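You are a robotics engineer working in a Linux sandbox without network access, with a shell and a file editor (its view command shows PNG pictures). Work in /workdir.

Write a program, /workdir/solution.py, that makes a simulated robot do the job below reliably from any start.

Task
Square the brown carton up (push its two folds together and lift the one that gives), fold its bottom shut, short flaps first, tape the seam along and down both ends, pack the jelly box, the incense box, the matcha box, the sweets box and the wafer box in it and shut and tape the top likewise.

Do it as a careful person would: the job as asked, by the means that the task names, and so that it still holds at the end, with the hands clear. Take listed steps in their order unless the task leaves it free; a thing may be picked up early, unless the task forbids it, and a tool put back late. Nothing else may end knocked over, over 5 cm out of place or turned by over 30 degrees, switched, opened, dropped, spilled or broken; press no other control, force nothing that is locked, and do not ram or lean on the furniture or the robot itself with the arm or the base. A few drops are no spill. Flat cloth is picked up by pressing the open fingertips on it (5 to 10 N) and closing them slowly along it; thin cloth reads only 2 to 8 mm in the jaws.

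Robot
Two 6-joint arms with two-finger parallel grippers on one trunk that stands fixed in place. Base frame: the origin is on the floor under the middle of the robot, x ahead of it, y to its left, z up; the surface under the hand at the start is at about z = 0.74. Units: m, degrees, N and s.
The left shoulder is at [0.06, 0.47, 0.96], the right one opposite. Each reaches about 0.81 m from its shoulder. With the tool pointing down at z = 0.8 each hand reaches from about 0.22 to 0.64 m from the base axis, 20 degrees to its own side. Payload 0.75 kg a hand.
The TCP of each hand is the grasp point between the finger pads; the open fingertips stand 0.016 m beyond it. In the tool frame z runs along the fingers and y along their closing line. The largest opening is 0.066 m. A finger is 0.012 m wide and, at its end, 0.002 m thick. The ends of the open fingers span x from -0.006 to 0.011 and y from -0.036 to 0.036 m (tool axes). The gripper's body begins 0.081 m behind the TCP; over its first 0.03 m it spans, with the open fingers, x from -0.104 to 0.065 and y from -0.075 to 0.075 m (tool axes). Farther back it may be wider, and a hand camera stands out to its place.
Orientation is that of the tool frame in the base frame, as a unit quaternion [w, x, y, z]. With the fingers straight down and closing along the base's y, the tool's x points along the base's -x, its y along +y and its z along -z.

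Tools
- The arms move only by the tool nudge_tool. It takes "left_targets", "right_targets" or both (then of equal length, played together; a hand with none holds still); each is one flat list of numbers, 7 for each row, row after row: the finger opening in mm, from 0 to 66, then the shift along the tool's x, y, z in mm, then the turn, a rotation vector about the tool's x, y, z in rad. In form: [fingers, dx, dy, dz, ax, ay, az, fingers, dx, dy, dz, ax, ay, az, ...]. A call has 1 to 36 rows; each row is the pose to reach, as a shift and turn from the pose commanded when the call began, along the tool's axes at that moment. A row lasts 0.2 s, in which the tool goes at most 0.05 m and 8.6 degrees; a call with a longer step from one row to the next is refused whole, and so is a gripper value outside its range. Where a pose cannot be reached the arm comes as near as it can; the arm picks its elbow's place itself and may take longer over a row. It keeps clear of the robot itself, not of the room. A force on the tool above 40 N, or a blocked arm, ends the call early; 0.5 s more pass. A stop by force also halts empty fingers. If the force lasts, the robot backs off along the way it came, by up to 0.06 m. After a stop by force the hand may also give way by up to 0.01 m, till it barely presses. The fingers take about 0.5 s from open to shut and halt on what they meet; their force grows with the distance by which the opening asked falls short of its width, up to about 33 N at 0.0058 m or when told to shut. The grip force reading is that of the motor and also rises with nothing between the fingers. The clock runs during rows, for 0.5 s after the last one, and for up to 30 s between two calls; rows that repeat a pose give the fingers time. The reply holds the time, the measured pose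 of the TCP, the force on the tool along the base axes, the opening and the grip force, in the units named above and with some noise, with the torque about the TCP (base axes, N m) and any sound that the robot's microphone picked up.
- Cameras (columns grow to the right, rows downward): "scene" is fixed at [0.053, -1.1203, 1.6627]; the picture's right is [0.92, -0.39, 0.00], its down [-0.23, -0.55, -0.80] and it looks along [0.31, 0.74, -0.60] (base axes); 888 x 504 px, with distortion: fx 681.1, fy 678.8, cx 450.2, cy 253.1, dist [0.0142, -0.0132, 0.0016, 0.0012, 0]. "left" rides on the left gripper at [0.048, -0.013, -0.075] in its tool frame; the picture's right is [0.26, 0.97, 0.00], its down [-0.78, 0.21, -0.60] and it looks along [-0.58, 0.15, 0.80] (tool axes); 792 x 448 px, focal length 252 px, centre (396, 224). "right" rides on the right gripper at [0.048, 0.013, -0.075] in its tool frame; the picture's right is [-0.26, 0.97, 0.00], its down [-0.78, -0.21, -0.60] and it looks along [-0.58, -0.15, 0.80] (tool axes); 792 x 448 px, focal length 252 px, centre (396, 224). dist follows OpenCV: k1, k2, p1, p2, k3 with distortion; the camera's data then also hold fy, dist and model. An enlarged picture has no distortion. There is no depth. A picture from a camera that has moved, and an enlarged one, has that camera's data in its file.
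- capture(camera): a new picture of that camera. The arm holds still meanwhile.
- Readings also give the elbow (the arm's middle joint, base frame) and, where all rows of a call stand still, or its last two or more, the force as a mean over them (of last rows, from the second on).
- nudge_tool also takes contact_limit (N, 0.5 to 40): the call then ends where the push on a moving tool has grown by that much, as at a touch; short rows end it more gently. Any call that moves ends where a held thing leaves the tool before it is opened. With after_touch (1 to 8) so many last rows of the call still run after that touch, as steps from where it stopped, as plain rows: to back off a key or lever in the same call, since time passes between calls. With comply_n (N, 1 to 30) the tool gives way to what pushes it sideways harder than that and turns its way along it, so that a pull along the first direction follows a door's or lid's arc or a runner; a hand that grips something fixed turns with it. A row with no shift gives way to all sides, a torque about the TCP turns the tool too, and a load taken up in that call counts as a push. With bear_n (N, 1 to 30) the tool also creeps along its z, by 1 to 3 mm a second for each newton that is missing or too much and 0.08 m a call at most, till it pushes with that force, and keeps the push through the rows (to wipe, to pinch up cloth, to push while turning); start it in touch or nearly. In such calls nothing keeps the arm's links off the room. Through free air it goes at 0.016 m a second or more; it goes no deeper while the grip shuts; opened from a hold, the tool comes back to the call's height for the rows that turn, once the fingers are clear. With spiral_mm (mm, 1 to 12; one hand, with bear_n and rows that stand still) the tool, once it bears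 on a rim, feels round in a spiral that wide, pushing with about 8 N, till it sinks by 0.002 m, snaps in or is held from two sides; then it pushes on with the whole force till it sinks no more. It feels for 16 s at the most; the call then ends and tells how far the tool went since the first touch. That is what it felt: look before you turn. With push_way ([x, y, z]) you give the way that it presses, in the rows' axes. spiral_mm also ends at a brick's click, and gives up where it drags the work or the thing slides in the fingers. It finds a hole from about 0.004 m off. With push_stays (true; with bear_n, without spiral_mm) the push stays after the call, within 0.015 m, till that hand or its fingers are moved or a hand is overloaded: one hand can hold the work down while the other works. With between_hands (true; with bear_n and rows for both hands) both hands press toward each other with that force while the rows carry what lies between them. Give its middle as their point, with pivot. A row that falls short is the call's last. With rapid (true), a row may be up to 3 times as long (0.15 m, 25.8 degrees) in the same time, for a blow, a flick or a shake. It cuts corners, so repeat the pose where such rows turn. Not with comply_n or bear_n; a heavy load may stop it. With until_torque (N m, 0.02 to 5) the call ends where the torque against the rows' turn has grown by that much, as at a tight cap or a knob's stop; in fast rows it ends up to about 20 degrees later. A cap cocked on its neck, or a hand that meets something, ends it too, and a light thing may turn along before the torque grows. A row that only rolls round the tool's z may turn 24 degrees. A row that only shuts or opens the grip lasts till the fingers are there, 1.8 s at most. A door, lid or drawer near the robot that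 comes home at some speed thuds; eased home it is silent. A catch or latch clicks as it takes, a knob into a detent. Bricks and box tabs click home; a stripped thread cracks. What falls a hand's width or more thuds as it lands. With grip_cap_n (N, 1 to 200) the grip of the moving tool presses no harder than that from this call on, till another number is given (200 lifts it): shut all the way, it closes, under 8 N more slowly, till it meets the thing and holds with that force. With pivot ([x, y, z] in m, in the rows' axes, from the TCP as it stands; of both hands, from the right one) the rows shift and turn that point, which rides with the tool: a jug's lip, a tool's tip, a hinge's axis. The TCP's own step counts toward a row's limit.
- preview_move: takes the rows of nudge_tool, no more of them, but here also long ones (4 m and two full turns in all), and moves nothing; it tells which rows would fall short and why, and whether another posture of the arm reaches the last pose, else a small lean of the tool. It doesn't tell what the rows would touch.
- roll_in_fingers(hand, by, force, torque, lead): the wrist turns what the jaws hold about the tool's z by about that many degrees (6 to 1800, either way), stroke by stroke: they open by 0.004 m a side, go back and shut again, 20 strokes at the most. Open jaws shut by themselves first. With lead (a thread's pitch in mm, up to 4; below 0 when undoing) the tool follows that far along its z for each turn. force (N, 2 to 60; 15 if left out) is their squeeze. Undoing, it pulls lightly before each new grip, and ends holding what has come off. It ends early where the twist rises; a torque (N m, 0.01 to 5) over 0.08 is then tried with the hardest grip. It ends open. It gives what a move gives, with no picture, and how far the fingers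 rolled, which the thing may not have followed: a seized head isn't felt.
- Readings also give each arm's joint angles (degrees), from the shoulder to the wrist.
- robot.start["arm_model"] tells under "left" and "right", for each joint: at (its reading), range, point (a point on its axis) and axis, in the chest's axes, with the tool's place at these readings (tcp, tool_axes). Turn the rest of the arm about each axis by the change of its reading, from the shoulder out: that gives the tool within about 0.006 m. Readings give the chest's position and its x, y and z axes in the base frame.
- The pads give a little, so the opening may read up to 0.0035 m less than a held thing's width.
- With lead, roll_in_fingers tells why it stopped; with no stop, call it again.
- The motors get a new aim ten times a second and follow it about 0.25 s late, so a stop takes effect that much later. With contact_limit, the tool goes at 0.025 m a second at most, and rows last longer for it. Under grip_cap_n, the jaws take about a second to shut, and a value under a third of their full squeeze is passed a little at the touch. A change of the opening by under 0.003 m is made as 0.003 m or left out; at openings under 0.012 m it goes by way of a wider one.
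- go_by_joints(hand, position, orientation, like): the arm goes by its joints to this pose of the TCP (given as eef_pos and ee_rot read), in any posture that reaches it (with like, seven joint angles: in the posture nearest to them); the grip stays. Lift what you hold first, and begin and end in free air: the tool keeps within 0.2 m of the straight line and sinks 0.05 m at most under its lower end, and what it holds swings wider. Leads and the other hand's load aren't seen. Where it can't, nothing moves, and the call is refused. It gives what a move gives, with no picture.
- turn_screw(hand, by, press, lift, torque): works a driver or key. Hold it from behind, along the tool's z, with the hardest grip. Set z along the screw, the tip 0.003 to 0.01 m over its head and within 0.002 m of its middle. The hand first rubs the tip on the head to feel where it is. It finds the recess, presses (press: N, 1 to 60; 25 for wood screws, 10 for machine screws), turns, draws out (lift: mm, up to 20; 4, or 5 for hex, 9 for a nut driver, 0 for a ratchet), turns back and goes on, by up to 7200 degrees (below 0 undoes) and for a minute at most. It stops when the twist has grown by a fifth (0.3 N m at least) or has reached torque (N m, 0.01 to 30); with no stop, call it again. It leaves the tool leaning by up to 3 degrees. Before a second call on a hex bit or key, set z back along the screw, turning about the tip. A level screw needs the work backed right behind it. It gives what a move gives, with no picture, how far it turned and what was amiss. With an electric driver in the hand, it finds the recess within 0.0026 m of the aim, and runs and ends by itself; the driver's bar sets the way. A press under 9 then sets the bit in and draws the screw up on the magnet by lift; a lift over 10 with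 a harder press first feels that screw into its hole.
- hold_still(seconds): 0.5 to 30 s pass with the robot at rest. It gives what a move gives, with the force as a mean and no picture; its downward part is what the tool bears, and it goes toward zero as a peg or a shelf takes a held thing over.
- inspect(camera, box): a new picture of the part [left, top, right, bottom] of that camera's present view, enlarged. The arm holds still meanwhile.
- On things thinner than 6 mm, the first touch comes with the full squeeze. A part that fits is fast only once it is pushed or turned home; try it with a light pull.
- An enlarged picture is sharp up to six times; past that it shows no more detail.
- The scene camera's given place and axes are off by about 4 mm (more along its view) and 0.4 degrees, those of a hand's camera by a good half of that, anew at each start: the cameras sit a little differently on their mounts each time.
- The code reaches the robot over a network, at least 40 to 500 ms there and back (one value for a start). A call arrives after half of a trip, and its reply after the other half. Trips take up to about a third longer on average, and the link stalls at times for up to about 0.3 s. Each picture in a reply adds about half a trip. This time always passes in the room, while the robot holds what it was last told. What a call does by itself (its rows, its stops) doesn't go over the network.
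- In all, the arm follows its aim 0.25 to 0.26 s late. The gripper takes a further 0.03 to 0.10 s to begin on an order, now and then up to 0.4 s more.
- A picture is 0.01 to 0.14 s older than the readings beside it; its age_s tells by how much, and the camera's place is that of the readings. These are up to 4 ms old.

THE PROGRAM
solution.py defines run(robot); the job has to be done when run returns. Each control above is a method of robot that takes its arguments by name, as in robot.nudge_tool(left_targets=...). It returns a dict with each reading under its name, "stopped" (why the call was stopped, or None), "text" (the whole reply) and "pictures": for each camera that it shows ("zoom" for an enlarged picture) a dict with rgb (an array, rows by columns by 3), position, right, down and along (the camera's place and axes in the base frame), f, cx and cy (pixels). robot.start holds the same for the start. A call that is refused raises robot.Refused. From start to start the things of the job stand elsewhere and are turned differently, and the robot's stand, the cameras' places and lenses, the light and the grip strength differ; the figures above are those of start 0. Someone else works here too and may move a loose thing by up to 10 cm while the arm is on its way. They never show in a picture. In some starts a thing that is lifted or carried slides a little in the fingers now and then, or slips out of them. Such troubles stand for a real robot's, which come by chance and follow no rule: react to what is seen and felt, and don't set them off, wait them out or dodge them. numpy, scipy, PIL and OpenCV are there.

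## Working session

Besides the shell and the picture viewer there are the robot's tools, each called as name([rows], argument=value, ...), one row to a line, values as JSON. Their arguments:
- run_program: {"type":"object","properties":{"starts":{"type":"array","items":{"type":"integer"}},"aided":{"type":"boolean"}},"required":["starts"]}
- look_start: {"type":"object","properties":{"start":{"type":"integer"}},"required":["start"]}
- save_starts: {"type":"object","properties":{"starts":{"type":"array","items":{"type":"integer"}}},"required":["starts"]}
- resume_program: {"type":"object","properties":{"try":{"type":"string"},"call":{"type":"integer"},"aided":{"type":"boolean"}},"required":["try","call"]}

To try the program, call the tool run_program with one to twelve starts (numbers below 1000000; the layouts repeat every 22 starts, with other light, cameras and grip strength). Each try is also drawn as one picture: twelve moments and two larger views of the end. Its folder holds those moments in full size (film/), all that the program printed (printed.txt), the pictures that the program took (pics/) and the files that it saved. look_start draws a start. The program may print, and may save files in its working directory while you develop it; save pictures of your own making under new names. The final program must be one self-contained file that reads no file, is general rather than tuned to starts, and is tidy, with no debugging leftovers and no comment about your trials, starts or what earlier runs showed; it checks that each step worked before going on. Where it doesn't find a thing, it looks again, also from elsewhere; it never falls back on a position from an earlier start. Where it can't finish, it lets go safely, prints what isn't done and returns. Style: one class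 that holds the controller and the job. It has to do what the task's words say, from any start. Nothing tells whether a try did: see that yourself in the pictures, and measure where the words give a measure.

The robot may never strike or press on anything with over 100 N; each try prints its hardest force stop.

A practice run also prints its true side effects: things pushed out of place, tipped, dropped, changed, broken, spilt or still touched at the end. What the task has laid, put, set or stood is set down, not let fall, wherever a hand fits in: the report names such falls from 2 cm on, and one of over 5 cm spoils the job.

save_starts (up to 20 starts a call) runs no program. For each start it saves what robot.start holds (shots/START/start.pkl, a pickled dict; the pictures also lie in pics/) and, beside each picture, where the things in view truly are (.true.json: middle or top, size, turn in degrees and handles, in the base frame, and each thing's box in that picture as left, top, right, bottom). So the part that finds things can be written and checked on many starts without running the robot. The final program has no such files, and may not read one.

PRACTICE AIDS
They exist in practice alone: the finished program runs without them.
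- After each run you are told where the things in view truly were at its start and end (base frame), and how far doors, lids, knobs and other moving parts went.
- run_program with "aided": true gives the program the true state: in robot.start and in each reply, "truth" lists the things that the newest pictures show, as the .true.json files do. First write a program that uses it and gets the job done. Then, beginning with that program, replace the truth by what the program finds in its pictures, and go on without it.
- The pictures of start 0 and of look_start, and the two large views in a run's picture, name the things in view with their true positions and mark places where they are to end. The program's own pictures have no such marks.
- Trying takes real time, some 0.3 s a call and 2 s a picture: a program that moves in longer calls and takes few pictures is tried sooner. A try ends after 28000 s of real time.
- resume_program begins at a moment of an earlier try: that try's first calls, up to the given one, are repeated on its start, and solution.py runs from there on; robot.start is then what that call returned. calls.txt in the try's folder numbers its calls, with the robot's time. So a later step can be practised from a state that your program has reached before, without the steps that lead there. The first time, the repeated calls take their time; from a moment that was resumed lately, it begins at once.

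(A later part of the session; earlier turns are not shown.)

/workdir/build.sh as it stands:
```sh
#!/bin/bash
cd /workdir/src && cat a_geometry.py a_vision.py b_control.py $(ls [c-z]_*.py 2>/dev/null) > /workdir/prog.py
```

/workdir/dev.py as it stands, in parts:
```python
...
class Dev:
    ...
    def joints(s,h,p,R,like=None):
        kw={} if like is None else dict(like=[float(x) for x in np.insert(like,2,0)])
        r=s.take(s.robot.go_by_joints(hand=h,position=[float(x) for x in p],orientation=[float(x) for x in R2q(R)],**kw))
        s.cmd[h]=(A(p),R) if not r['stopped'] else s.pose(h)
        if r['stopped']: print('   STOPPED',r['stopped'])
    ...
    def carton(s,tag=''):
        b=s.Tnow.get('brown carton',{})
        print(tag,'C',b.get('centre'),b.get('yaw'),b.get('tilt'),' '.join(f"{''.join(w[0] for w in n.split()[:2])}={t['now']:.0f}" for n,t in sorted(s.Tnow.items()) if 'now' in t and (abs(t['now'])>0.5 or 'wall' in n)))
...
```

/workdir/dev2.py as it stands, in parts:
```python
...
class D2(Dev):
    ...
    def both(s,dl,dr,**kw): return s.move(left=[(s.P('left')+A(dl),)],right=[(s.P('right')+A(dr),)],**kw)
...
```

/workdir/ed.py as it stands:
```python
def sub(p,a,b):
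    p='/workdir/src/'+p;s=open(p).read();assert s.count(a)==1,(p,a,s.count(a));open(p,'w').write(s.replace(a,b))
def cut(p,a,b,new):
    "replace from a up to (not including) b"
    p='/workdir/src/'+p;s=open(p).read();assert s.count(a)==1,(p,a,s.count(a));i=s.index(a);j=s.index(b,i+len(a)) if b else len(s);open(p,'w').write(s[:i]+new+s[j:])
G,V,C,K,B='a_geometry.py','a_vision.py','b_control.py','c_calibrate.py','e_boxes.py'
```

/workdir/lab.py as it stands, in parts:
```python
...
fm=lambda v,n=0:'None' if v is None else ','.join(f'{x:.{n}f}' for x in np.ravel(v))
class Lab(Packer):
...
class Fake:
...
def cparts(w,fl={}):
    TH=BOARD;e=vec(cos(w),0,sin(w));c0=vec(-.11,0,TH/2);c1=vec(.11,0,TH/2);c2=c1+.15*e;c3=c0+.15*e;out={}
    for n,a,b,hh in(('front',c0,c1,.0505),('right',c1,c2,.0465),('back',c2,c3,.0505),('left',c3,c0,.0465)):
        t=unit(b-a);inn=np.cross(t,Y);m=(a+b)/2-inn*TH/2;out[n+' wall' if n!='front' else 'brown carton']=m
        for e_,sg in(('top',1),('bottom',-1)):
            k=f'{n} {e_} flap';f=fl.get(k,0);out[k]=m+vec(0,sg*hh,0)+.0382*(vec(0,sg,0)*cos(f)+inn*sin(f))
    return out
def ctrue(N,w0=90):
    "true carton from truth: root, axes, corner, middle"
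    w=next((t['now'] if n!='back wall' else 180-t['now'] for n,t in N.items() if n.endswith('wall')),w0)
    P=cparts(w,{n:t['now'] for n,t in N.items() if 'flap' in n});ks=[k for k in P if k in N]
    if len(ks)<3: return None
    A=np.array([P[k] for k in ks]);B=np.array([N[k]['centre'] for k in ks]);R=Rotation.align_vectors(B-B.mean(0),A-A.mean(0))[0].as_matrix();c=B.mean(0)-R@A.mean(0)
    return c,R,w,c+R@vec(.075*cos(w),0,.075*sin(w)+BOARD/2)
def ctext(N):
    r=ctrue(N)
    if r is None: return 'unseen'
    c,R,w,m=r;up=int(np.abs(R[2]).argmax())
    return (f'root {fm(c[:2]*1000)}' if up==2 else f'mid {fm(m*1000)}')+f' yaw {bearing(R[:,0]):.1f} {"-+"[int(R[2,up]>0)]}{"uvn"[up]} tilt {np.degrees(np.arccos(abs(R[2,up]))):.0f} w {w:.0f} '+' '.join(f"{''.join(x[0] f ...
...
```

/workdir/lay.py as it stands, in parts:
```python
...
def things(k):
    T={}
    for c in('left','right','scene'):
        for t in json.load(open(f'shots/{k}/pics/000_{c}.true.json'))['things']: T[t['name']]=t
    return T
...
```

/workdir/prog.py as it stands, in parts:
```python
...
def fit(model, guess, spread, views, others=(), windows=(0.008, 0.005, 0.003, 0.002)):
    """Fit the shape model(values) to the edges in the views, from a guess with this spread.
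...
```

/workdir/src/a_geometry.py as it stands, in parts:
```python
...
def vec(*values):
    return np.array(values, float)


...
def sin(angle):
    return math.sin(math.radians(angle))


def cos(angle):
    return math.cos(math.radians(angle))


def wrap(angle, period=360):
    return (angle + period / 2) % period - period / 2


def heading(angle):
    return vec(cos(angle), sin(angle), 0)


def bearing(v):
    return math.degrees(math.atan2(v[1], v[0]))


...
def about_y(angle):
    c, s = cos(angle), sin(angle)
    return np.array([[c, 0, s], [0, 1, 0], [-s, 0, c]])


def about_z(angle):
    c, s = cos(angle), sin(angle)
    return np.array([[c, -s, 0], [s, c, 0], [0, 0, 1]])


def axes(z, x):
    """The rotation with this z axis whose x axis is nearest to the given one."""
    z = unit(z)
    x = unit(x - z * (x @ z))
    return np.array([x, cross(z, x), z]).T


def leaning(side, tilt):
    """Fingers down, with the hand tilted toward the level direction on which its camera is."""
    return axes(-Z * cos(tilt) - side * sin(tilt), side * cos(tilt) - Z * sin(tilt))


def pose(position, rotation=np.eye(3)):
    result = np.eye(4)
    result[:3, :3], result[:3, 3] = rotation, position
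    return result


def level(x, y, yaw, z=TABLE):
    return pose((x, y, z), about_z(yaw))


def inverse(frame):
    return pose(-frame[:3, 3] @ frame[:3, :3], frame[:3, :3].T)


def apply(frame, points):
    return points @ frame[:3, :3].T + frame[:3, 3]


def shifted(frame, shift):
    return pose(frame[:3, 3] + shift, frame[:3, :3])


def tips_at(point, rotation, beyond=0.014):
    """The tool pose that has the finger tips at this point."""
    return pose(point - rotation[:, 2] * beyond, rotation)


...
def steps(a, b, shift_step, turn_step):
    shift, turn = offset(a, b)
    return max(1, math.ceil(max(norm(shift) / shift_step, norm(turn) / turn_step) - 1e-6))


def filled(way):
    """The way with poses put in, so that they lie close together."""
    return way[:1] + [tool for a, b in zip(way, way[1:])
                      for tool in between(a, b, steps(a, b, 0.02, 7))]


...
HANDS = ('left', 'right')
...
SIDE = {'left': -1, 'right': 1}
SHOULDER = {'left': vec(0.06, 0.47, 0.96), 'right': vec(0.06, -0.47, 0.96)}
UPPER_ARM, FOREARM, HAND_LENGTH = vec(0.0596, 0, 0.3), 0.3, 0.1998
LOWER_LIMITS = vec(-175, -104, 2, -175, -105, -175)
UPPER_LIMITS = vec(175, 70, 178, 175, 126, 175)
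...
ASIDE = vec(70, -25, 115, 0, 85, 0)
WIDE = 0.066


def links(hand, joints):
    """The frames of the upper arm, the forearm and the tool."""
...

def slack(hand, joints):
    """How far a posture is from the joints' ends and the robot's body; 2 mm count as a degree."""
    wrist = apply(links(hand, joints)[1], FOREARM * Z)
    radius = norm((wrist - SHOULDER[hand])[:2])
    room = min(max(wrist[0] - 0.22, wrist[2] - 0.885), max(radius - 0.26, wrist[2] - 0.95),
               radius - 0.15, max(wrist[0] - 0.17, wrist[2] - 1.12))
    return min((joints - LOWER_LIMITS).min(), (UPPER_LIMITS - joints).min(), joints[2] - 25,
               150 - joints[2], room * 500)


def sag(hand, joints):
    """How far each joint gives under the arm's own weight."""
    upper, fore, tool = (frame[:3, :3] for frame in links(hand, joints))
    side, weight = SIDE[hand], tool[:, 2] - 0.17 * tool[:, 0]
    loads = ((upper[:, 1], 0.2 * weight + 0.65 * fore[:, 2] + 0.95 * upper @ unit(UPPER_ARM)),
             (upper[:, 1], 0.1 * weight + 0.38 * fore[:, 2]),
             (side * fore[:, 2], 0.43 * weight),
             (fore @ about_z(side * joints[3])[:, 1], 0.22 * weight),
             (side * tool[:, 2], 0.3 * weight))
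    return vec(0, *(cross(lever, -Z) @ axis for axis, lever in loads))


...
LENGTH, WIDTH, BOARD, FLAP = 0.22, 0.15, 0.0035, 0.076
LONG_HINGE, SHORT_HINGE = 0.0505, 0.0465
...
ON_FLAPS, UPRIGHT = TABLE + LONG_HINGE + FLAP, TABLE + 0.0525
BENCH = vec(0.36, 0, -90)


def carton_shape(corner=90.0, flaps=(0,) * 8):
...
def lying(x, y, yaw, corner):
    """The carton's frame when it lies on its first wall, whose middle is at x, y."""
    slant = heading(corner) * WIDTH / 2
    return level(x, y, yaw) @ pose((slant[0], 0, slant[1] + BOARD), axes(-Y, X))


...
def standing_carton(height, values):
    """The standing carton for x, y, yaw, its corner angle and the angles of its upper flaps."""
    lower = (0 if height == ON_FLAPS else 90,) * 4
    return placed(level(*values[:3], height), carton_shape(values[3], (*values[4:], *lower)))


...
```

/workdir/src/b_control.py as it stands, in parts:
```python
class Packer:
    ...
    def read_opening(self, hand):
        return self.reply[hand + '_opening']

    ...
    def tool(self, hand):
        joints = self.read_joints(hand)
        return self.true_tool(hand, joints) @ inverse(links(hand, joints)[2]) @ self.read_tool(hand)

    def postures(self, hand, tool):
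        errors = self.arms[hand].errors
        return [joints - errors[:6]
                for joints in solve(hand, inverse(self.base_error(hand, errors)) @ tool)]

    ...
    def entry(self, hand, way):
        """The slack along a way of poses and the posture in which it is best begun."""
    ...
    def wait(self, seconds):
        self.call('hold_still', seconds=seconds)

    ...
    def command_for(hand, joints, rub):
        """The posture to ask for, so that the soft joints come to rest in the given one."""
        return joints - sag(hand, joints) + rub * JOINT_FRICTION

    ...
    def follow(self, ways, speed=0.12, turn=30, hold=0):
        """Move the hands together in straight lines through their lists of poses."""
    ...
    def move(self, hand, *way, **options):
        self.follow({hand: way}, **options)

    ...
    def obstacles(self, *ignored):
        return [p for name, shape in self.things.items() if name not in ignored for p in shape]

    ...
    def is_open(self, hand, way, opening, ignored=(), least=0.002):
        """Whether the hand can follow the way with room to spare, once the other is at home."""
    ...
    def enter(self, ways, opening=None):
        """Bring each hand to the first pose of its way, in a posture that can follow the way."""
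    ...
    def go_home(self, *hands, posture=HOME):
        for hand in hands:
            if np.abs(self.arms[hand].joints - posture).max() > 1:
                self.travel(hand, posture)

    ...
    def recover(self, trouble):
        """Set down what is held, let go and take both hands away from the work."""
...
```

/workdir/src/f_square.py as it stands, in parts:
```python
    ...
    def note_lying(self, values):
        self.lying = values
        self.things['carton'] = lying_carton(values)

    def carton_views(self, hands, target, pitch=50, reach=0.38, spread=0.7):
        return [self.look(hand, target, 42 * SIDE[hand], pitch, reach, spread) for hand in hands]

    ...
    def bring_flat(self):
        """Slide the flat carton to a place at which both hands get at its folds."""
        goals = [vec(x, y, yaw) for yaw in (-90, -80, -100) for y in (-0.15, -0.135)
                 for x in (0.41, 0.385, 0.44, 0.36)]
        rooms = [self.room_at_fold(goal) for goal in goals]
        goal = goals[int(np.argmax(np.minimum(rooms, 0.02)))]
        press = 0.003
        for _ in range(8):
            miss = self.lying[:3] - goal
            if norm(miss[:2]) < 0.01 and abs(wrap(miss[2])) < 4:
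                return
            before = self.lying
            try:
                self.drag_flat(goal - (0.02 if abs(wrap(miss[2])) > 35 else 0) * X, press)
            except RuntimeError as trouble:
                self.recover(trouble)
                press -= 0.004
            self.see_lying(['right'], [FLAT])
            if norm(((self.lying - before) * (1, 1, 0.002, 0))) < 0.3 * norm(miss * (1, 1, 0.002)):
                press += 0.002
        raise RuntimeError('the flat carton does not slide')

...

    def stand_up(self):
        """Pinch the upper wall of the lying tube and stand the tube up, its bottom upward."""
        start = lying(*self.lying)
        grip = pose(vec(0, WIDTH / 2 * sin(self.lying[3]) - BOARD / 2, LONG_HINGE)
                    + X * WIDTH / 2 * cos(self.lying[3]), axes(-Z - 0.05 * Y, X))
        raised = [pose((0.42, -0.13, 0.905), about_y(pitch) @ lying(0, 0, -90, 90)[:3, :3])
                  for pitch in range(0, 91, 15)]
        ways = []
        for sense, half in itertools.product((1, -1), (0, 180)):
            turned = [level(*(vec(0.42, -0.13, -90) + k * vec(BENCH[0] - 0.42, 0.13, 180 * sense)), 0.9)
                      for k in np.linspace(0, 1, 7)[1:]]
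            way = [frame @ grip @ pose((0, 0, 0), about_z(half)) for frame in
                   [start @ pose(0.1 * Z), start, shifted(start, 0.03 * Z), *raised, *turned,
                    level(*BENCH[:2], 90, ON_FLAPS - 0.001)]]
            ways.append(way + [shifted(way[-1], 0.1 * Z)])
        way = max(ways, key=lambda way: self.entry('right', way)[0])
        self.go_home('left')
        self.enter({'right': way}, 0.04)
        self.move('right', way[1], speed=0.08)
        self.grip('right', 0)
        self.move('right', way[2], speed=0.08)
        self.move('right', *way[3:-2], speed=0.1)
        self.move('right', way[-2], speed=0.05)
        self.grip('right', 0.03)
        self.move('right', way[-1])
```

```bash
cd /workdir
python - <<'E'
from ed import *
cut(G,"def slack(hand, joints):","def sag(",'''def slack(hand, joints):
    """How far a posture is from the joints' ends and the robot's body; 2 mm count as a degree."""
    x, y, z = apply(links(hand, joints)[2], HAND_POINTS).T
    radius = np.hypot(x - SHOULDER[hand][0], y - SHOULDER[hand][1])
    room = min(np.maximum(x - 0.23, z - 0.87).min(), np.maximum(radius - 0.16, z - 1.0).min(),
               radius[-1] - 0.15)
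    return min((joints - LOWER_LIMITS).min(), (UPPER_LIMITS - joints).min(), joints[2] - 25,
               150 - joints[2], room * 500)


''')
sub(G,"WIDE = 0.066\n","""WIDE = 0.066
HAND_POINTS = vec((0, 0, 0), (-0.075, 0, -0.11), (0.04, 0, -0.09), (0, 0.05, -0.09),
                  (0, -0.05, -0.09), (0, 0, -HAND_LENGTH))
""")
F='f_square.py'
cut(F,"    def stand_up(self):","",'''    def stand_way(self):
        """The right hand's way that pinches the lying tube's upper wall and stands it on the bench."""
        start, ways = lying(*self.lying), []
        pinch = heading(self.lying[3]) * WIDTH / 2 + vec(0, -BOARD / 2, LONG_HINGE)
        raised = [pose((0.41, -0.15, 0.905), about_y(pitch) @ lying(0, 0, -90, 90)[:3, :3])
                  for pitch in range(0, 91, 15)]
        for sense, side in itertools.product((1, -1), (X, -X)):
            def grip(dip, back=0.0):
                return pose(pinch + back * Z, axes(-Z * cos(dip) - Y * sin(dip), side))
            turned = [level(*(vec(0.41, -0.15, -90) + k * vec(BENCH[0] - 0.41, 0.15, 180 * sense)), 0.9)
                      for k in np.linspace(0, 1, 7)[1:]]
            way = [start @ grip(20, 0.108), start @ grip(16, 0.04), start @ grip(3)]
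            way += [frame @ grip(3) for frame in (shifted(start, 0.03 * Z), *raised, *turned,
                                                  level(*BENCH[:2], 90, ON_FLAPS - 0.001))]
            ways.append(way + [shifted(way[-1], 0.1 * Z)])
        return max(ways, key=lambda way: self.entry('right', way)[0])

    def stand_up(self):
        """Stand the lying tube up, its bottom upward."""
        way = self.stand_way()
        self.go_home('left')
        self.enter({'right': way}, WIDE)
        self.move('right', *way[1:3], speed=0.08)
        self.grip('right', 0)
        self.move('right', way[3], speed=0.08)
        self.move('right', *way[4:-2], speed=0.1)
        self.move('right', way[-2], speed=0.05)
        self.grip('right', 0.03)
        self.move('right', way[-1])
        self.note_standing(ON_FLAPS, vec(*BENCH, self.lying[3], 0, 0, 0, 0))
''')
E
cat > src/g_fold.py <<'E'

    # ------------------------------------------------------------ the standing carton

    def note_standing(self, height, values):
        """Keep x, y, yaw, the corner angle and the near, right, far and left flaps' angles."""
        if wrap(values[2] + 65) ** 2 > 90 ** 2:
            values = vec(*values[:2], values[2] + 180, values[3], *np.roll(values[4:], 2))
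        self.height, self.standing = height, vec(*values[:2], wrap(values[2]), *values[3:])
        self.carton = level(*self.standing[:3], height)
        self.things['carton'] = standing_carton(height, self.standing)

    def expect(self, place=None, **flaps):
        """Note what a move should have made of the carton."""
        values = self.standing.copy()
        values[:3] = values[:3] if place is None else place
        for name, angle in flaps.items():
            values[4 + FLAPS.index(name)] = angle
        self.note_standing(self.height, values)

    def flap(self, name):
        return self.standing[4 + FLAPS.index(name)]

    def see_standing(self):
        """Find the standing carton again, with the angles of its flaps."""
        model, others = functools.partial(standing_carton, self.height), self.obstacles('carton')
        views = self.carton_views(HANDS, self.carton[:3, 3] + 0.04 * Z, 48, 0.38)
        found = fit(model, self.standing, (0.008, 0.008, 3, 3, 8, 8, 8, 8), views, others,
                    (0.012, 0.008, 0.005, 0.003, 0.002))
        self.note_standing(self.height, found.values)

    def at_corner(self, hand, press):
        """In the carton's frame, open fingers astride of the hand's own upright edge."""
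        slant = 30 + 5 * SIDE[hand]
        out = SIDE[hand] * heading(-slant)
        corner = SIDE[hand] * vec(0.1135 - 0.033 * sin(slant), 0.033 * cos(slant) - 0.0785, 0)
        rotation, height = leaning(out, 55), 0.8515 if self.height == ON_FLAPS else 0.805
        return tips_at(corner + out * (0.003 - press) - 0.003 * rotation[:, 0]
                       + (height - self.height) * Z, rotation, 0.016)

    def cage_ways(self, goal):
        """Both hands' ways that slide the carton between them to x, y, yaw."""
        frames = [level(*place, self.height) for place in np.linspace(self.standing[:3], goal, 6)]
        ways = {}
        for hand in HANDS:
            off, on = self.at_corner(hand, -0.045), self.at_corner(hand, 0.004)
            ways[hand] = [shifted(frames[0] @ off, 0.07 * Z), frames[0] @ off,
                          *(frame @ on for frame in frames),
                          frames[-1] @ off, shifted(frames[-1] @ off, 0.07 * Z)]
        return ways

    def stretch(self, ways, first, last=None, **options):
        """Follow a stretch of each hand's way."""
        self.follow({hand: way[first:last] for hand, way in ways.items()}, **options)

    def is_at(self, goal):
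        return steps(self.carton, level(*goal, self.height), 0.012, 6) == 1

    def bring_carton(self, goal):
        def slide():
            ways = self.cage_ways(goal)
            self.enter(ways, WIDE)
            self.stretch(ways, 1, 2)
            self.stretch(ways, 2, 3, speed=0.05)
            self.stretch(ways, 3, 8, speed=0.06, turn=15)
            self.expect(goal)
            self.stretch(ways, 8)
        self.persist('slide the carton', slide, lambda: self.is_at(goal))

    def persist(self, what, step, is_done, tries=4):
        """Take a step with the standing carton and look at it, until it is done."""
        for _ in range(tries):
            if is_done():
                return
            try:
                step()
            except RuntimeError as trouble:
                self.recover(trouble)
            self.see_standing()
        if not is_done():
            raise TimeoutError(f'could not {what}')

    # ------------------------------------------------------------ folding the flaps

    def at_flap(self, name, angle, rotation, radius, off, along=0.0):
        """The tips so far up a flap and off its outer face, when the flap is at this angle."""
        k = FLAPS.index(name)
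        out = heading(90 * k - 90)
        hinge = out * LENGTH / 2 + Z * SHORT_HINGE if k % 2 else out * WIDTH / 2 + Z * LONG_HINGE
        return self.carton @ tips_at(hinge + along * X + radius * (Z * cos(angle) - out * sin(angle))
                                     + off * (out * cos(angle) + Z * sin(angle)), rotation)

    def bend_short_flaps(self):
        """Bend both short flaps in at once, so far that they stay nearly shut."""
        ways = {}
        for hand in HANDS:
            out = SIDE[hand] * X
            arc = [self.at_flap(hand, angle, leaning(out, np.interp(angle, (0, 60, 90, 138), (8, 44, 45, 37))),
                                np.interp(angle, (90, 138), (0.05, 0.043)), 0.009)
                   for angle in (0, 30, 60, 90, 115, 138, 115, 90, 60)]
            aside = shifted(arc[0], self.carton[:3, :3] @ out * 0.025)
            ways[hand] = [shifted(aside, 0.06 * Z), aside, *arc,
                          shifted(arc[-1], self.carton[:3, :3] @ out * 0.03 + 0.05 * Z)]
        self.enter(ways, 0)
        self.stretch(ways, 1, 2)
        self.stretch(ways, 2, 8, speed=0.07)
        self.wait(5)
        self.expect(left=74, right=74)
        self.stretch(ways, 8, speed=0.1)

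    def long_flap_way(self, name):
        """The way of the left hand that folds the near flap, or of the right for the far one."""
        out, along = (-Y, -0.06) if name == 'near' else (Y, 0.03)
        arc = [self.at_flap(name, angle, leaning(about_z(-60) @ out, 32), 0.058, 0.008, along)
               for angle in (0, 30, 65, 105)]
        out = self.carton[:3, :3] @ out
        aside = shifted(arc[0], out * (0.018 + 0.07 * sin(max(-self.flap(name), 0))) - 0.008 * Z)
        return [shifted(aside, 0.06 * Z), aside, *arc, shifted(arc[-1], 0.07 * Z + 0.02 * out)]

    def wedge_tool(self, above, along=0.0):
        return self.carton @ tips_at(vec(along, 0.035, SHORT_HINGE + above), leaning(-Y, 0), 0.016)

    def wedge_short_flaps(self):
        """Spread the right hand's fingers between the short flaps and take these down level."""
        above, angles = 0.011, np.arange(-20, 21, 0.5)
        self.move('right', self.wedge_tool(above), speed=0.05)
        self.grip('right', WIDE)
        for _ in range(14):
            tips = apply(inverse(self.carton) @ self.tool('right'), 0.016 * Z)[2] - SHORT_HINGE
            gaps = (LENGTH - 2 * FLAP * np.cos(np.radians(angles))
                    - 0.77 * (BOARD + FLAP * np.sin(np.radians(angles)) - tips))
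            rise = angles[np.abs(gaps - self.read_opening('right')).argmin()]
            if rise <= -3:
                return
            while self.arms['right'].opening > self.read_opening('right') + 0.004:
                self.arms['right'].opening -= 0.003
            above -= 0.005 if rise > 8 else 0.003
            self.move('right', self.wedge_tool(above), speed=0.03)
        raise RuntimeError('the short flaps slipped from the fingers')

    def fold_near_flap(self):
        """Fold the near flap over the short ones while they are held level, and keep it down."""
        way, wedge = self.long_flap_way('near'), [self.wedge_tool(0.06, 0.15), self.wedge_tool(0.05)]
        self.enter({'left': way}, 0)
        self.enter({'right': wedge + [self.wedge_tool(-0.02)]}, 0.05)
        self.follow({'left': way[1:2], 'right': wedge[1:]})
        self.wedge_short_flaps()
        self.move('left', *way[2:-1], speed=0.05)
        self.expect(near=90, left=88, right=88)
        self.grip('right', 0.03)
        self.move('right', self.wedge_tool(0.05), wedge[0])
        return way[-1]

    def fold_flaps(self):
        if max(self.flap('near'), self.flap('far')) < 35:
            if not self.is_at(BENCH):
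                self.bring_carton(BENCH)
            if min(self.flap('left'), self.flap('right')) < 62:
                self.persist('bend the short flaps in', self.bend_short_flaps,
                             lambda: min(self.flap('left'), self.flap('right')) >= 62)
            ends = {'left': [self.fold_near_flap()]}
        else:
            ends = {}
        for hand, name in zip(HANDS, ('near', 'far')):
            if self.flap(name) < 35:
                way = self.long_flap_way(name)
                self.enter({hand: way}, 0)
                self.move(hand, way[1])
                self.move(hand, *way[2:-1], speed=0.05)
                ends[hand] = way[-1:]
        self.wait(5)
        self.expect(near=52, far=52, left=88, right=88)
        self.follow(ends, speed=0.05)

    def shut_end(self):
        """Fold the upper end shut, short flaps first."""
        self.persist('fold the flaps', self.fold_flaps, lambda: self.standing[4:].min() >= 35)
E
python - <<'E'
from ed import *
sub(G,"BENCH = vec(0.36, 0, -90)\n","BENCH = vec(0.36, 0, -90)\nFLAPS = ('near', 'right', 'far', 'left')\n")
s=open('lab.py').read()
s+='''
def strue(N,old):
    "truth as standing values"
    r=ctrue(N,old[3])
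    if r is None: return None
    c,R,w,m=r
    if abs(R[2,1])<.9: return None
    end='top' if R[2,1]>0 else 'bottom';yaw=bearing(R[:,0]);v=vec(m[0],m[1],yaw,w if end=='bottom' else 180-w,*[np.nan]*4)
    if wrap(yaw+65)**2>8100: v[2]=wrap(yaw+180)
    for n,t in N.items():
        if n.endswith(end+' flap'):
            P=cparts(w);o=R@(P[n.split()[0]+' wall' if not n.startswith('front') else 'brown carton']-vec(.075*cos(w),0,.075*sin(w)));v[4+int(round((bearing(o)-v[2]+90)/90))%4]=t['now']
    return v
def _see(s,f=Lab.see_standing):
    s.tag=dict(height=s.height,before=s.standing.copy(),others=s.obstacles('carton'));f(s);s.tag='';t=strue(s.now,s.standing)
    if t is None: print(f'#{s.n} see',fm(s.standing*SC),'|',ctext(s.now));return
    t=np.where(np.isnan(t),s.standing,t);print(f'#{s.n} true',fm(t*SC),'err',fm((s.standing-t)*SC))
    if getattr(s,'cheat',0): s.note_standing(s.height,t-s.bias)
SC=vec(1000,1000,1,1,1,1,1,1);Lab.see_standing=_see;Lab.bias=0
'''
open('lab.py','w').write(s)
E
./build.sh; cat > t.py <<'E'
from lab import *
s=Lab(Fake(0),'068:square');f=s.robot
for h in HANDS: f.q[h]=s.command_for(h,s.arms[h].joints,s.arms[h].rub)
for x in(.36,.39,.44):
  for y in(-.13,-.09):
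    s.lying=vec(x,y,-90,89);print(x,y,s.entry('right',s.stand_way())[0])
s.lying=vec(.39,-.103,-90,89);s.note_lying(s.lying);s.stand_up()
for H in(ON_FLAPS,UPRIGHT):
  s.note_standing(H,vec(*BENCH,90,0,0,0,0))
  print([s.entry(h,w)[0] for h,w in s.cage_ways(vec(.375,-.15,-40)).items()])
  s.bend_short_flaps()
  for d in((0,0,0),(.012,.012,0),(-.012,-.012,6),(.012,-.012,-6)):
    s.expect(BENCH+d,near=-26*(H==UPRIGHT),far=-26*(H==UPRIGHT));print(s.entry('left',s.long_flap_way('near'))[0],s.entry('right',s.long_flap_way('far'))[0],s.entry('right',[s.wedge_tool(.06,.15),s.wedge_tool(.05),s.wedge_tool(-.02)])[0])
E
python t.py
```

```text
0.36 -0.13 -1
0.36 -0.09 -1
0.39 -0.13 -1
0.39 -0.09 -1
0.44 -0.13 -1
0.44 -0.09 -1Traceback (most recent call last):
  File "/workdir/t.py", line 7, in <module>
    s.lying=vec(.39,-.103,-90,89);s.note_lying(s.lying);s.stand_up()
                                                        ~~~~~~~~~~^^
  File "/workdir/prog.py", line 1496, in stand_up
    self.enter({'right': way}, WIDE)
    ~~~~~~~~~~^^^^^^^^^^^^^^^^^^^^^^
  File "/workdir/prog.py", line 857, in enter
    raise RuntimeError(f'the way from {ways[hand][0][:3, 3].round(3)} is out of '
                       f'reach for the {hand} hand')
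RuntimeError: the way from [ 0.232 -0.106  0.892] is out of reach for the right hand
```

```bash
cd /workdir && cat >> lab.py <<'E'
def why(s,h,way):
    "postures along a way, both branches, ignoring slack"
    P=filled(way)
    for q in s.postures(h,way[0]):
        o=[]
        for T in P:
            S=s.postures(h,T)
            if not S: o.append('OUT '+fm(T[:3,3]*1000));break
            q1=min(S,key=lambda x:np.abs(x-q).max());j=np.abs(q1-q).max();q=q1
            if any(T is W or np.allclose(T,W,atol=1e-6) for W in way): o.append(f'{slack(h,q):.0f}'+(f'({fm(q)})' if slack(h,q)<3 or abs(q[4])<5 else ''))
            if j>70: o.append('JUMP')
        print(h,*o)
E
cat > t.py <<'E'
from lab import *
s=Lab(Fake(0),'068:square');f=s.robot
s.lying=vec(.39,-.103,-90,89)
e=s.entry
def en(h,w): why(s,h,w);return e(h,w)
s.entry=en;s.stand_way()
E
python t.py | cut -c1-400
```

```text
right 1(92,27,118,-75,76,51) -2(82,29,117,-86,73,53) 11 11 26 30 39 50 53 44 25 6 OUT 438,-48,950
right 1(92,27,118,105,-76,-129) -2(82,29,117,94,-73,-127) 11 11 26 30 7 JUMP 50 53 44 25 6 OUT 438,-48,950
right 1(92,27,118,-75,76,-129) -2(82,29,117,-86,73,-127) 11 11 26 30 7 JUMP 38 17 2(40,26,70,173,-75,-48) 25 JUMP 6 OUT 438,-48,950
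right 1(92,27,118,105,-76,51) -2(82,29,117,94,-73,53) 11 11 26 30 39 38 17 2(40,26,70,173,-75,-48) 25 JUMP 6 OUT 438,-48,950
right 1(92,27,118,-75,76,51) -2(82,29,117,-86,73,53) 11 11 26 30 39 50 53 44 25 37 45 50 51 39 20 20 21
right 1(92,27,118,105,-76,-129) -2(82,29,117,94,-73,-127) 11 11 26 30 7 JUMP 50 53 44 25 37 45 50 51 39 20 20 21
right 1(92,27,118,-75,76,-129) -2(82,29,117,-86,73,-127) 11 11 26 30 7 JUMP 38 17 2(40,26,70,173,-75,-48) 25 JUMP 20 JUMP -1(38,25,75,-176,-79,7) -2(43,20,84,-177,-74,42) -4(51,19,86,-179,-72,81) JUMP 39 35 29 22
right 1(92,27,118,105,-76,51) -2(82,29,117,94,-73,53) 11 11 26 30 39 38 17 2(40,26,70,173,-75,-48) 25 JUMP 20 JUMP -1(38,25,75,-176,-79,7) -2(43,20,84,-177,-74,42) -4(51,19,86,-179,-72,81) JUMP 39 35 29 22
```

```bash
cd /workdir && python - <<'E'
from ed import *
F='f_square.py'
sub(F,"way = [start @ grip(20, 0.108), start @ grip(16, 0.04), start @ grip(3)]","way = [start @ grip(28, 0.108), start @ grip(28, 0.05), start @ grip(20, 0.005), start @ grip(3)]")
sub(F,"""        self.move('right', *way[1:3], speed=0.08)
        self.grip('right', 0)
        self.move('right', way[3], speed=0.08)
        self.move('right', *way[4:-2], speed=0.1)""","""        self.move('right', *way[1:4], speed=0.08)
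        self.grip('right', 0)
        self.move('right', way[4], speed=0.08)
        self.move('right', *way[5:-2], speed=0.1)""")
sub(F,"for x in (0.41, 0.385, 0.44, 0.36)]","for x in (0.41, 0.385, 0.44)]")
E
./build.sh; cat > t.py <<'E'
from lab import *
s=Lab(Fake(0),'068:square');f=s.robot
for h in HANDS: f.q[h]=s.command_for(h,s.arms[h].joints,s.arms[h].rub)
for x in(.37,.38,.39,.44):
  for y in(-.13,-.09):
    s.lying=vec(x,y,-90,89);print(x,y,s.entry('right',s.stand_way())[0])
s.lying=vec(.39,-.103,-90,89);s.note_lying(s.lying);s.stand_up()
for H in(ON_FLAPS,UPRIGHT):
  s.note_standing(H,vec(*BENCH,90,0,0,0,0))
  print([s.entry(h,w)[0] for h,w in s.cage_ways(vec(.375,-.15,-40)).items()])
  s.bend_short_flaps()
  for d in((0,0,0),(.012,.012,0),(-.012,-.012,6),(.012,-.012,-6)):
    s.expect(BENCH+d,near=-26*(H==UPRIGHT),far=-26*(H==UPRIGHT));print(s.entry('left',s.long_flap_way('near'))[0],s.entry('right',s.long_flap_way('far'))[0],s.entry('right',[s.wedge_tool(.06,.15),s.wedge_tool(.05),s.wedge_tool(-.02)])[0])
E
python t.py
```

```text
0.37 -0.13 -1
0.37 -0.09 -1
0.38 -0.13 0.353447823770614
0.38 -0.09 0.5729536429152082
0.39 -0.13 3.2941964777594284
0.39 -0.09 3.5162787931232593
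0.44 -0.13 8.591673962349667
0.44 -0.09 8.378403715862405
[np.float64(7.09630221383707), np.float64(2.629529986129228)]
26.968621891253093 -1 -1
27.10927053243118 -1 -1
26.972673186312175 -1 -6.022152755596238
30.249043517178958 -1 -1
[np.float64(1.1907117865174177), -1]
14.52144670345512 -1 8.469017692690095
14.75669260867786 -1 -1
14.495024703621393 -1 18.96301189910627
18.812625288883034 -1.5950073158280738 13.30499057616629
```

```bash
cd /workdir && cat > t.py <<'E'
from lab import *
s=Lab(Fake(0),'068:square');f=s.robot
for H in(ON_FLAPS,UPRIGHT):
  s.note_standing(H,vec(*BENCH,90,0,0,0,0))
  for h,w in s.cage_ways(vec(.375,-.15,-40)).items(): why(s,h,w)
  s.expect(BENCH,near=-26*(H==UPRIGHT),far=-26*(H==UPRIGHT));why(s,'right',s.long_flap_way('far'));why(s,'right',[s.wedge_tool(.06,.15),s.wedge_tool(.05),s.wedge_tool(-.02)])
  print()
s.lying=vec(.38,-.103,-90,89);why(s,'right',s.stand_way())
E
python t.py | cut -c1-300
```

```text
left 39 32 32 37 40 40 25 10 5 33(60,13,116,142,4,-141)
left 25 31 32 37 40 37 26 26 18 34
right 6 -1(57,8,147,-173,30,176) -0(57,13,137,-174,25,175) JUMP 11 14 21 31 35 30 24
right 6 3(57,8,147,7,-30,-4) 11 11 14 21 31 35 30 24
right 41 OUT 395,0,979
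right -6(43,21,74,181,-84,-137) OUT 395,0,979

left 34 26 26 30 34 36 25 3 1(61,30,118,173,22,-173) 9
left 29 26 26 30 34 36 24 12 2(61,30,118,-7,-25,7) 19
right 1(57,2,147,-172,24,174) -3(57,20,147,-175,41,177) -2(57,23,137,-175,35,177) JUMP 11 14 21 31 35 34 28
right 3 -3(57,20,147,5,-41,-3) -2(57,23,137,5,-35,-3) 11 14 21 31 35 34 28
right 46 8 15
right -6(43,24,84,181,-72,-137) -6(54,54,33,181,-93,-127) -6(54,55,44,181,-81,-127)

right 8 8 1(77,28,116,-86,68,49) 6 6 26 30 39 50 53 44 25 37 45 50 51 39 20 20 21
right 8 8 1(77,28,116,94,-67,-131) 6 6 26 30 7 JUMP 50 53 44 25 37 45 50 51 39 20 20 21
```

```bash
cd /workdir && python - <<'E'
from ed import *
F='f_square.py';H='g_fold.py'
sub(G,"BENCH = vec(0.36, 0, -90)\n","BENCH = {ON_FLAPS: vec(0.36, -0.04, -90), UPRIGHT: vec(0.353, -0.002, -90)}\n")
sub(F,"start @ grip(20, 0.005), start @ grip(3)]","start @ grip(25, 0.005), start @ grip(3)]")
sub(F,"""        goals = [vec(x, y, yaw) for yaw in (-90, -80, -100) for y in (-0.15, -0.135)
                 for x in (0.41, 0.385, 0.44)]""","""        goals = [vec(x, y, yaw) for x in (0.41, 0.43, 0.395) for yaw in (-90, -80, -100)
                 for y in (-0.15, -0.135, -0.122)]""")
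sub(F,"""        start, ways = lying(*self.lying), []""","""        start, ways, bench = lying(*self.lying), [], BENCH[ON_FLAPS]""")
sub(F,"""            turned = [level(*(vec(0.41, -0.15, -90) + k * vec(BENCH[0] - 0.41, 0.15, 180 * sense)), 0.9)
                      for k in np.linspace(0, 1, 7)[1:]]""","""            turned = [level(*place, 0.9)
                      for place in np.linspace((0.41, -0.15, -90), bench + 180 * sense * Z, 7)[1:]]""")
sub(F,"level(*BENCH[:2], 90, ON_FLAPS - 0.001)","shifted(turned[-1], (ON_FLAPS - 0.901) * Z)")
sub(F,"vec(*BENCH, self.lying[3]","vec(*BENCH[ON_FLAPS], self.lying[3]")
cut(H,"    def at_corner(","    def stretch(",'''    def at_corner(self, hand, slant, tilt, press):
        """In the carton's frame, open fingers astride of the hand's own upright edge."""
        out = SIDE[hand] * heading(-slant)
        corner = SIDE[hand] * vec(0.1135 - 0.033 * sin(slant), 0.033 * cos(slant) - 0.0785, 0)
        rotation, height = leaning(out, tilt), 0.8515 if self.height == ON_FLAPS else 0.81
        return tips_at(corner + out * (0.003 - press) - 0.003 * rotation[:, 0]
                       + (height - self.height) * Z, rotation, 0.016)

    def cage_way(self, hand, goal):
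        """A hand's way when the carton is slid to x, y, yaw between both."""
        frames = [level(*place, self.height) for place in np.linspace(self.standing[:3], goal, 6)]
        ways = []
        for tilt, slant in itertools.product((55, 48), (35, 25, 45, 18)):
            off, on = (self.at_corner(hand, slant, tilt, press) for press in (-0.04, 0.004))
            ways.append([shifted(frames[0] @ off, 0.07 * Z), frames[0] @ off,
                         *(frame @ on for frame in frames),
                         frames[-1] @ off, shifted(frames[-1] @ off, 0.07 * Z)])
        return self.best_way(hand, ways, WIDE)

    def best_way(self, hand, ways, opening):
        """The first of the ways that is easy to follow and clear of all but the carton."""
        def ease(way):
            return min(self.entry(hand, way)[0], 6)
        ways = sorted(ways, key=ease, reverse=True)
        return next((way for way in ways if self.is_open(hand, way, opening, ['carton'])), ways[0])

''')
sub(H,"ways = self.cage_ways(goal)","ways = {hand: self.cage_way(hand, goal) for hand in HANDS}")
sub(H,"level(*goal, self.height), 0.012, 6)","level(*goal, self.height), 0.01, 6)")
sub(H,"""        return [shifted(aside, 0.06 * Z), aside, *arc, shifted(arc[-1], 0.07 * Z + 0.02 * out)]""",
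"""        start = shifted(aside, 0.06 * Z if name == 'near' else 0.03 * Z + 0.13 * self.carton[:3, 0])
        return [start, aside, *arc, shifted(arc[-1], 0.07 * Z + 0.02 * out)]""")
sub(H,"""            if not self.is_at(BENCH):
                self.bring_carton(BENCH)
            if min(self.flap('left'), self.flap('right')) < 62:
                self.persist('bend the short flaps in', self.bend_short_flaps,
                             lambda: min(self.flap('left'), self.flap('right')) >= 62)
""","""            self.bring_carton(BENCH[self.height])
            self.persist('bend the short flaps in', self.bend_short_flaps,
                         lambda: min(self.flap('left'), self.flap('right')) >= 62)
""")
E
./build.sh; cat > t.py <<'E'
from lab import *
s=Lab(Fake(0),'068:square');f=s.robot
for h in HANDS: f.q[h]=s.command_for(h,s.arms[h].joints,s.arms[h].rub)
for x in(.37,.38,.39,.44):
    s.lying=vec(x,-.1,-90,89);print(x,s.entry('right',s.stand_way())[0])
s.lying=vec(.39,-.103,-90,89);s.note_lying(s.lying);s.stand_up()
for H in(ON_FLAPS,UPRIGHT):
  s.note_standing(H,vec(*BENCH[H],90,0,0,0,0))
  print([s.entry(h,s.cage_way(h,vec(.375,-.15,-40)))[0] for h in HANDS])
  s.bend_short_flaps()
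  for d in((0,0,0),(.008,.008,0),(-.008,-.008,6),(.008,-.008,-6)):
    s.expect(BENCH[H]+d,near=-26*(H==UPRIGHT),far=-26*(H==UPRIGHT));print(fm([s.entry('left',s.long_flap_way('near'))[0],s.entry('right',s.long_flap_way('far'))[0],s.entry('right',[s.wedge_tool(.06,.15),s.wedge_tool(.05),s.wedge_tool(-.02)])[0]]))
E
python t.py
```

```text
0.37 -1
0.38 0.9886308215312778
0.39 4.169073311365387
0.44 8.432069367794949
[np.float64(15.24408557887497), np.float64(4.488992272682424)]
30,20,15
29,13,5
30,14,21
32,30,18
[np.float64(14.621644940420273), np.float64(6.115691368032083)]
14,2,13
14,-1,2
14,-1,19
18,19,17
```

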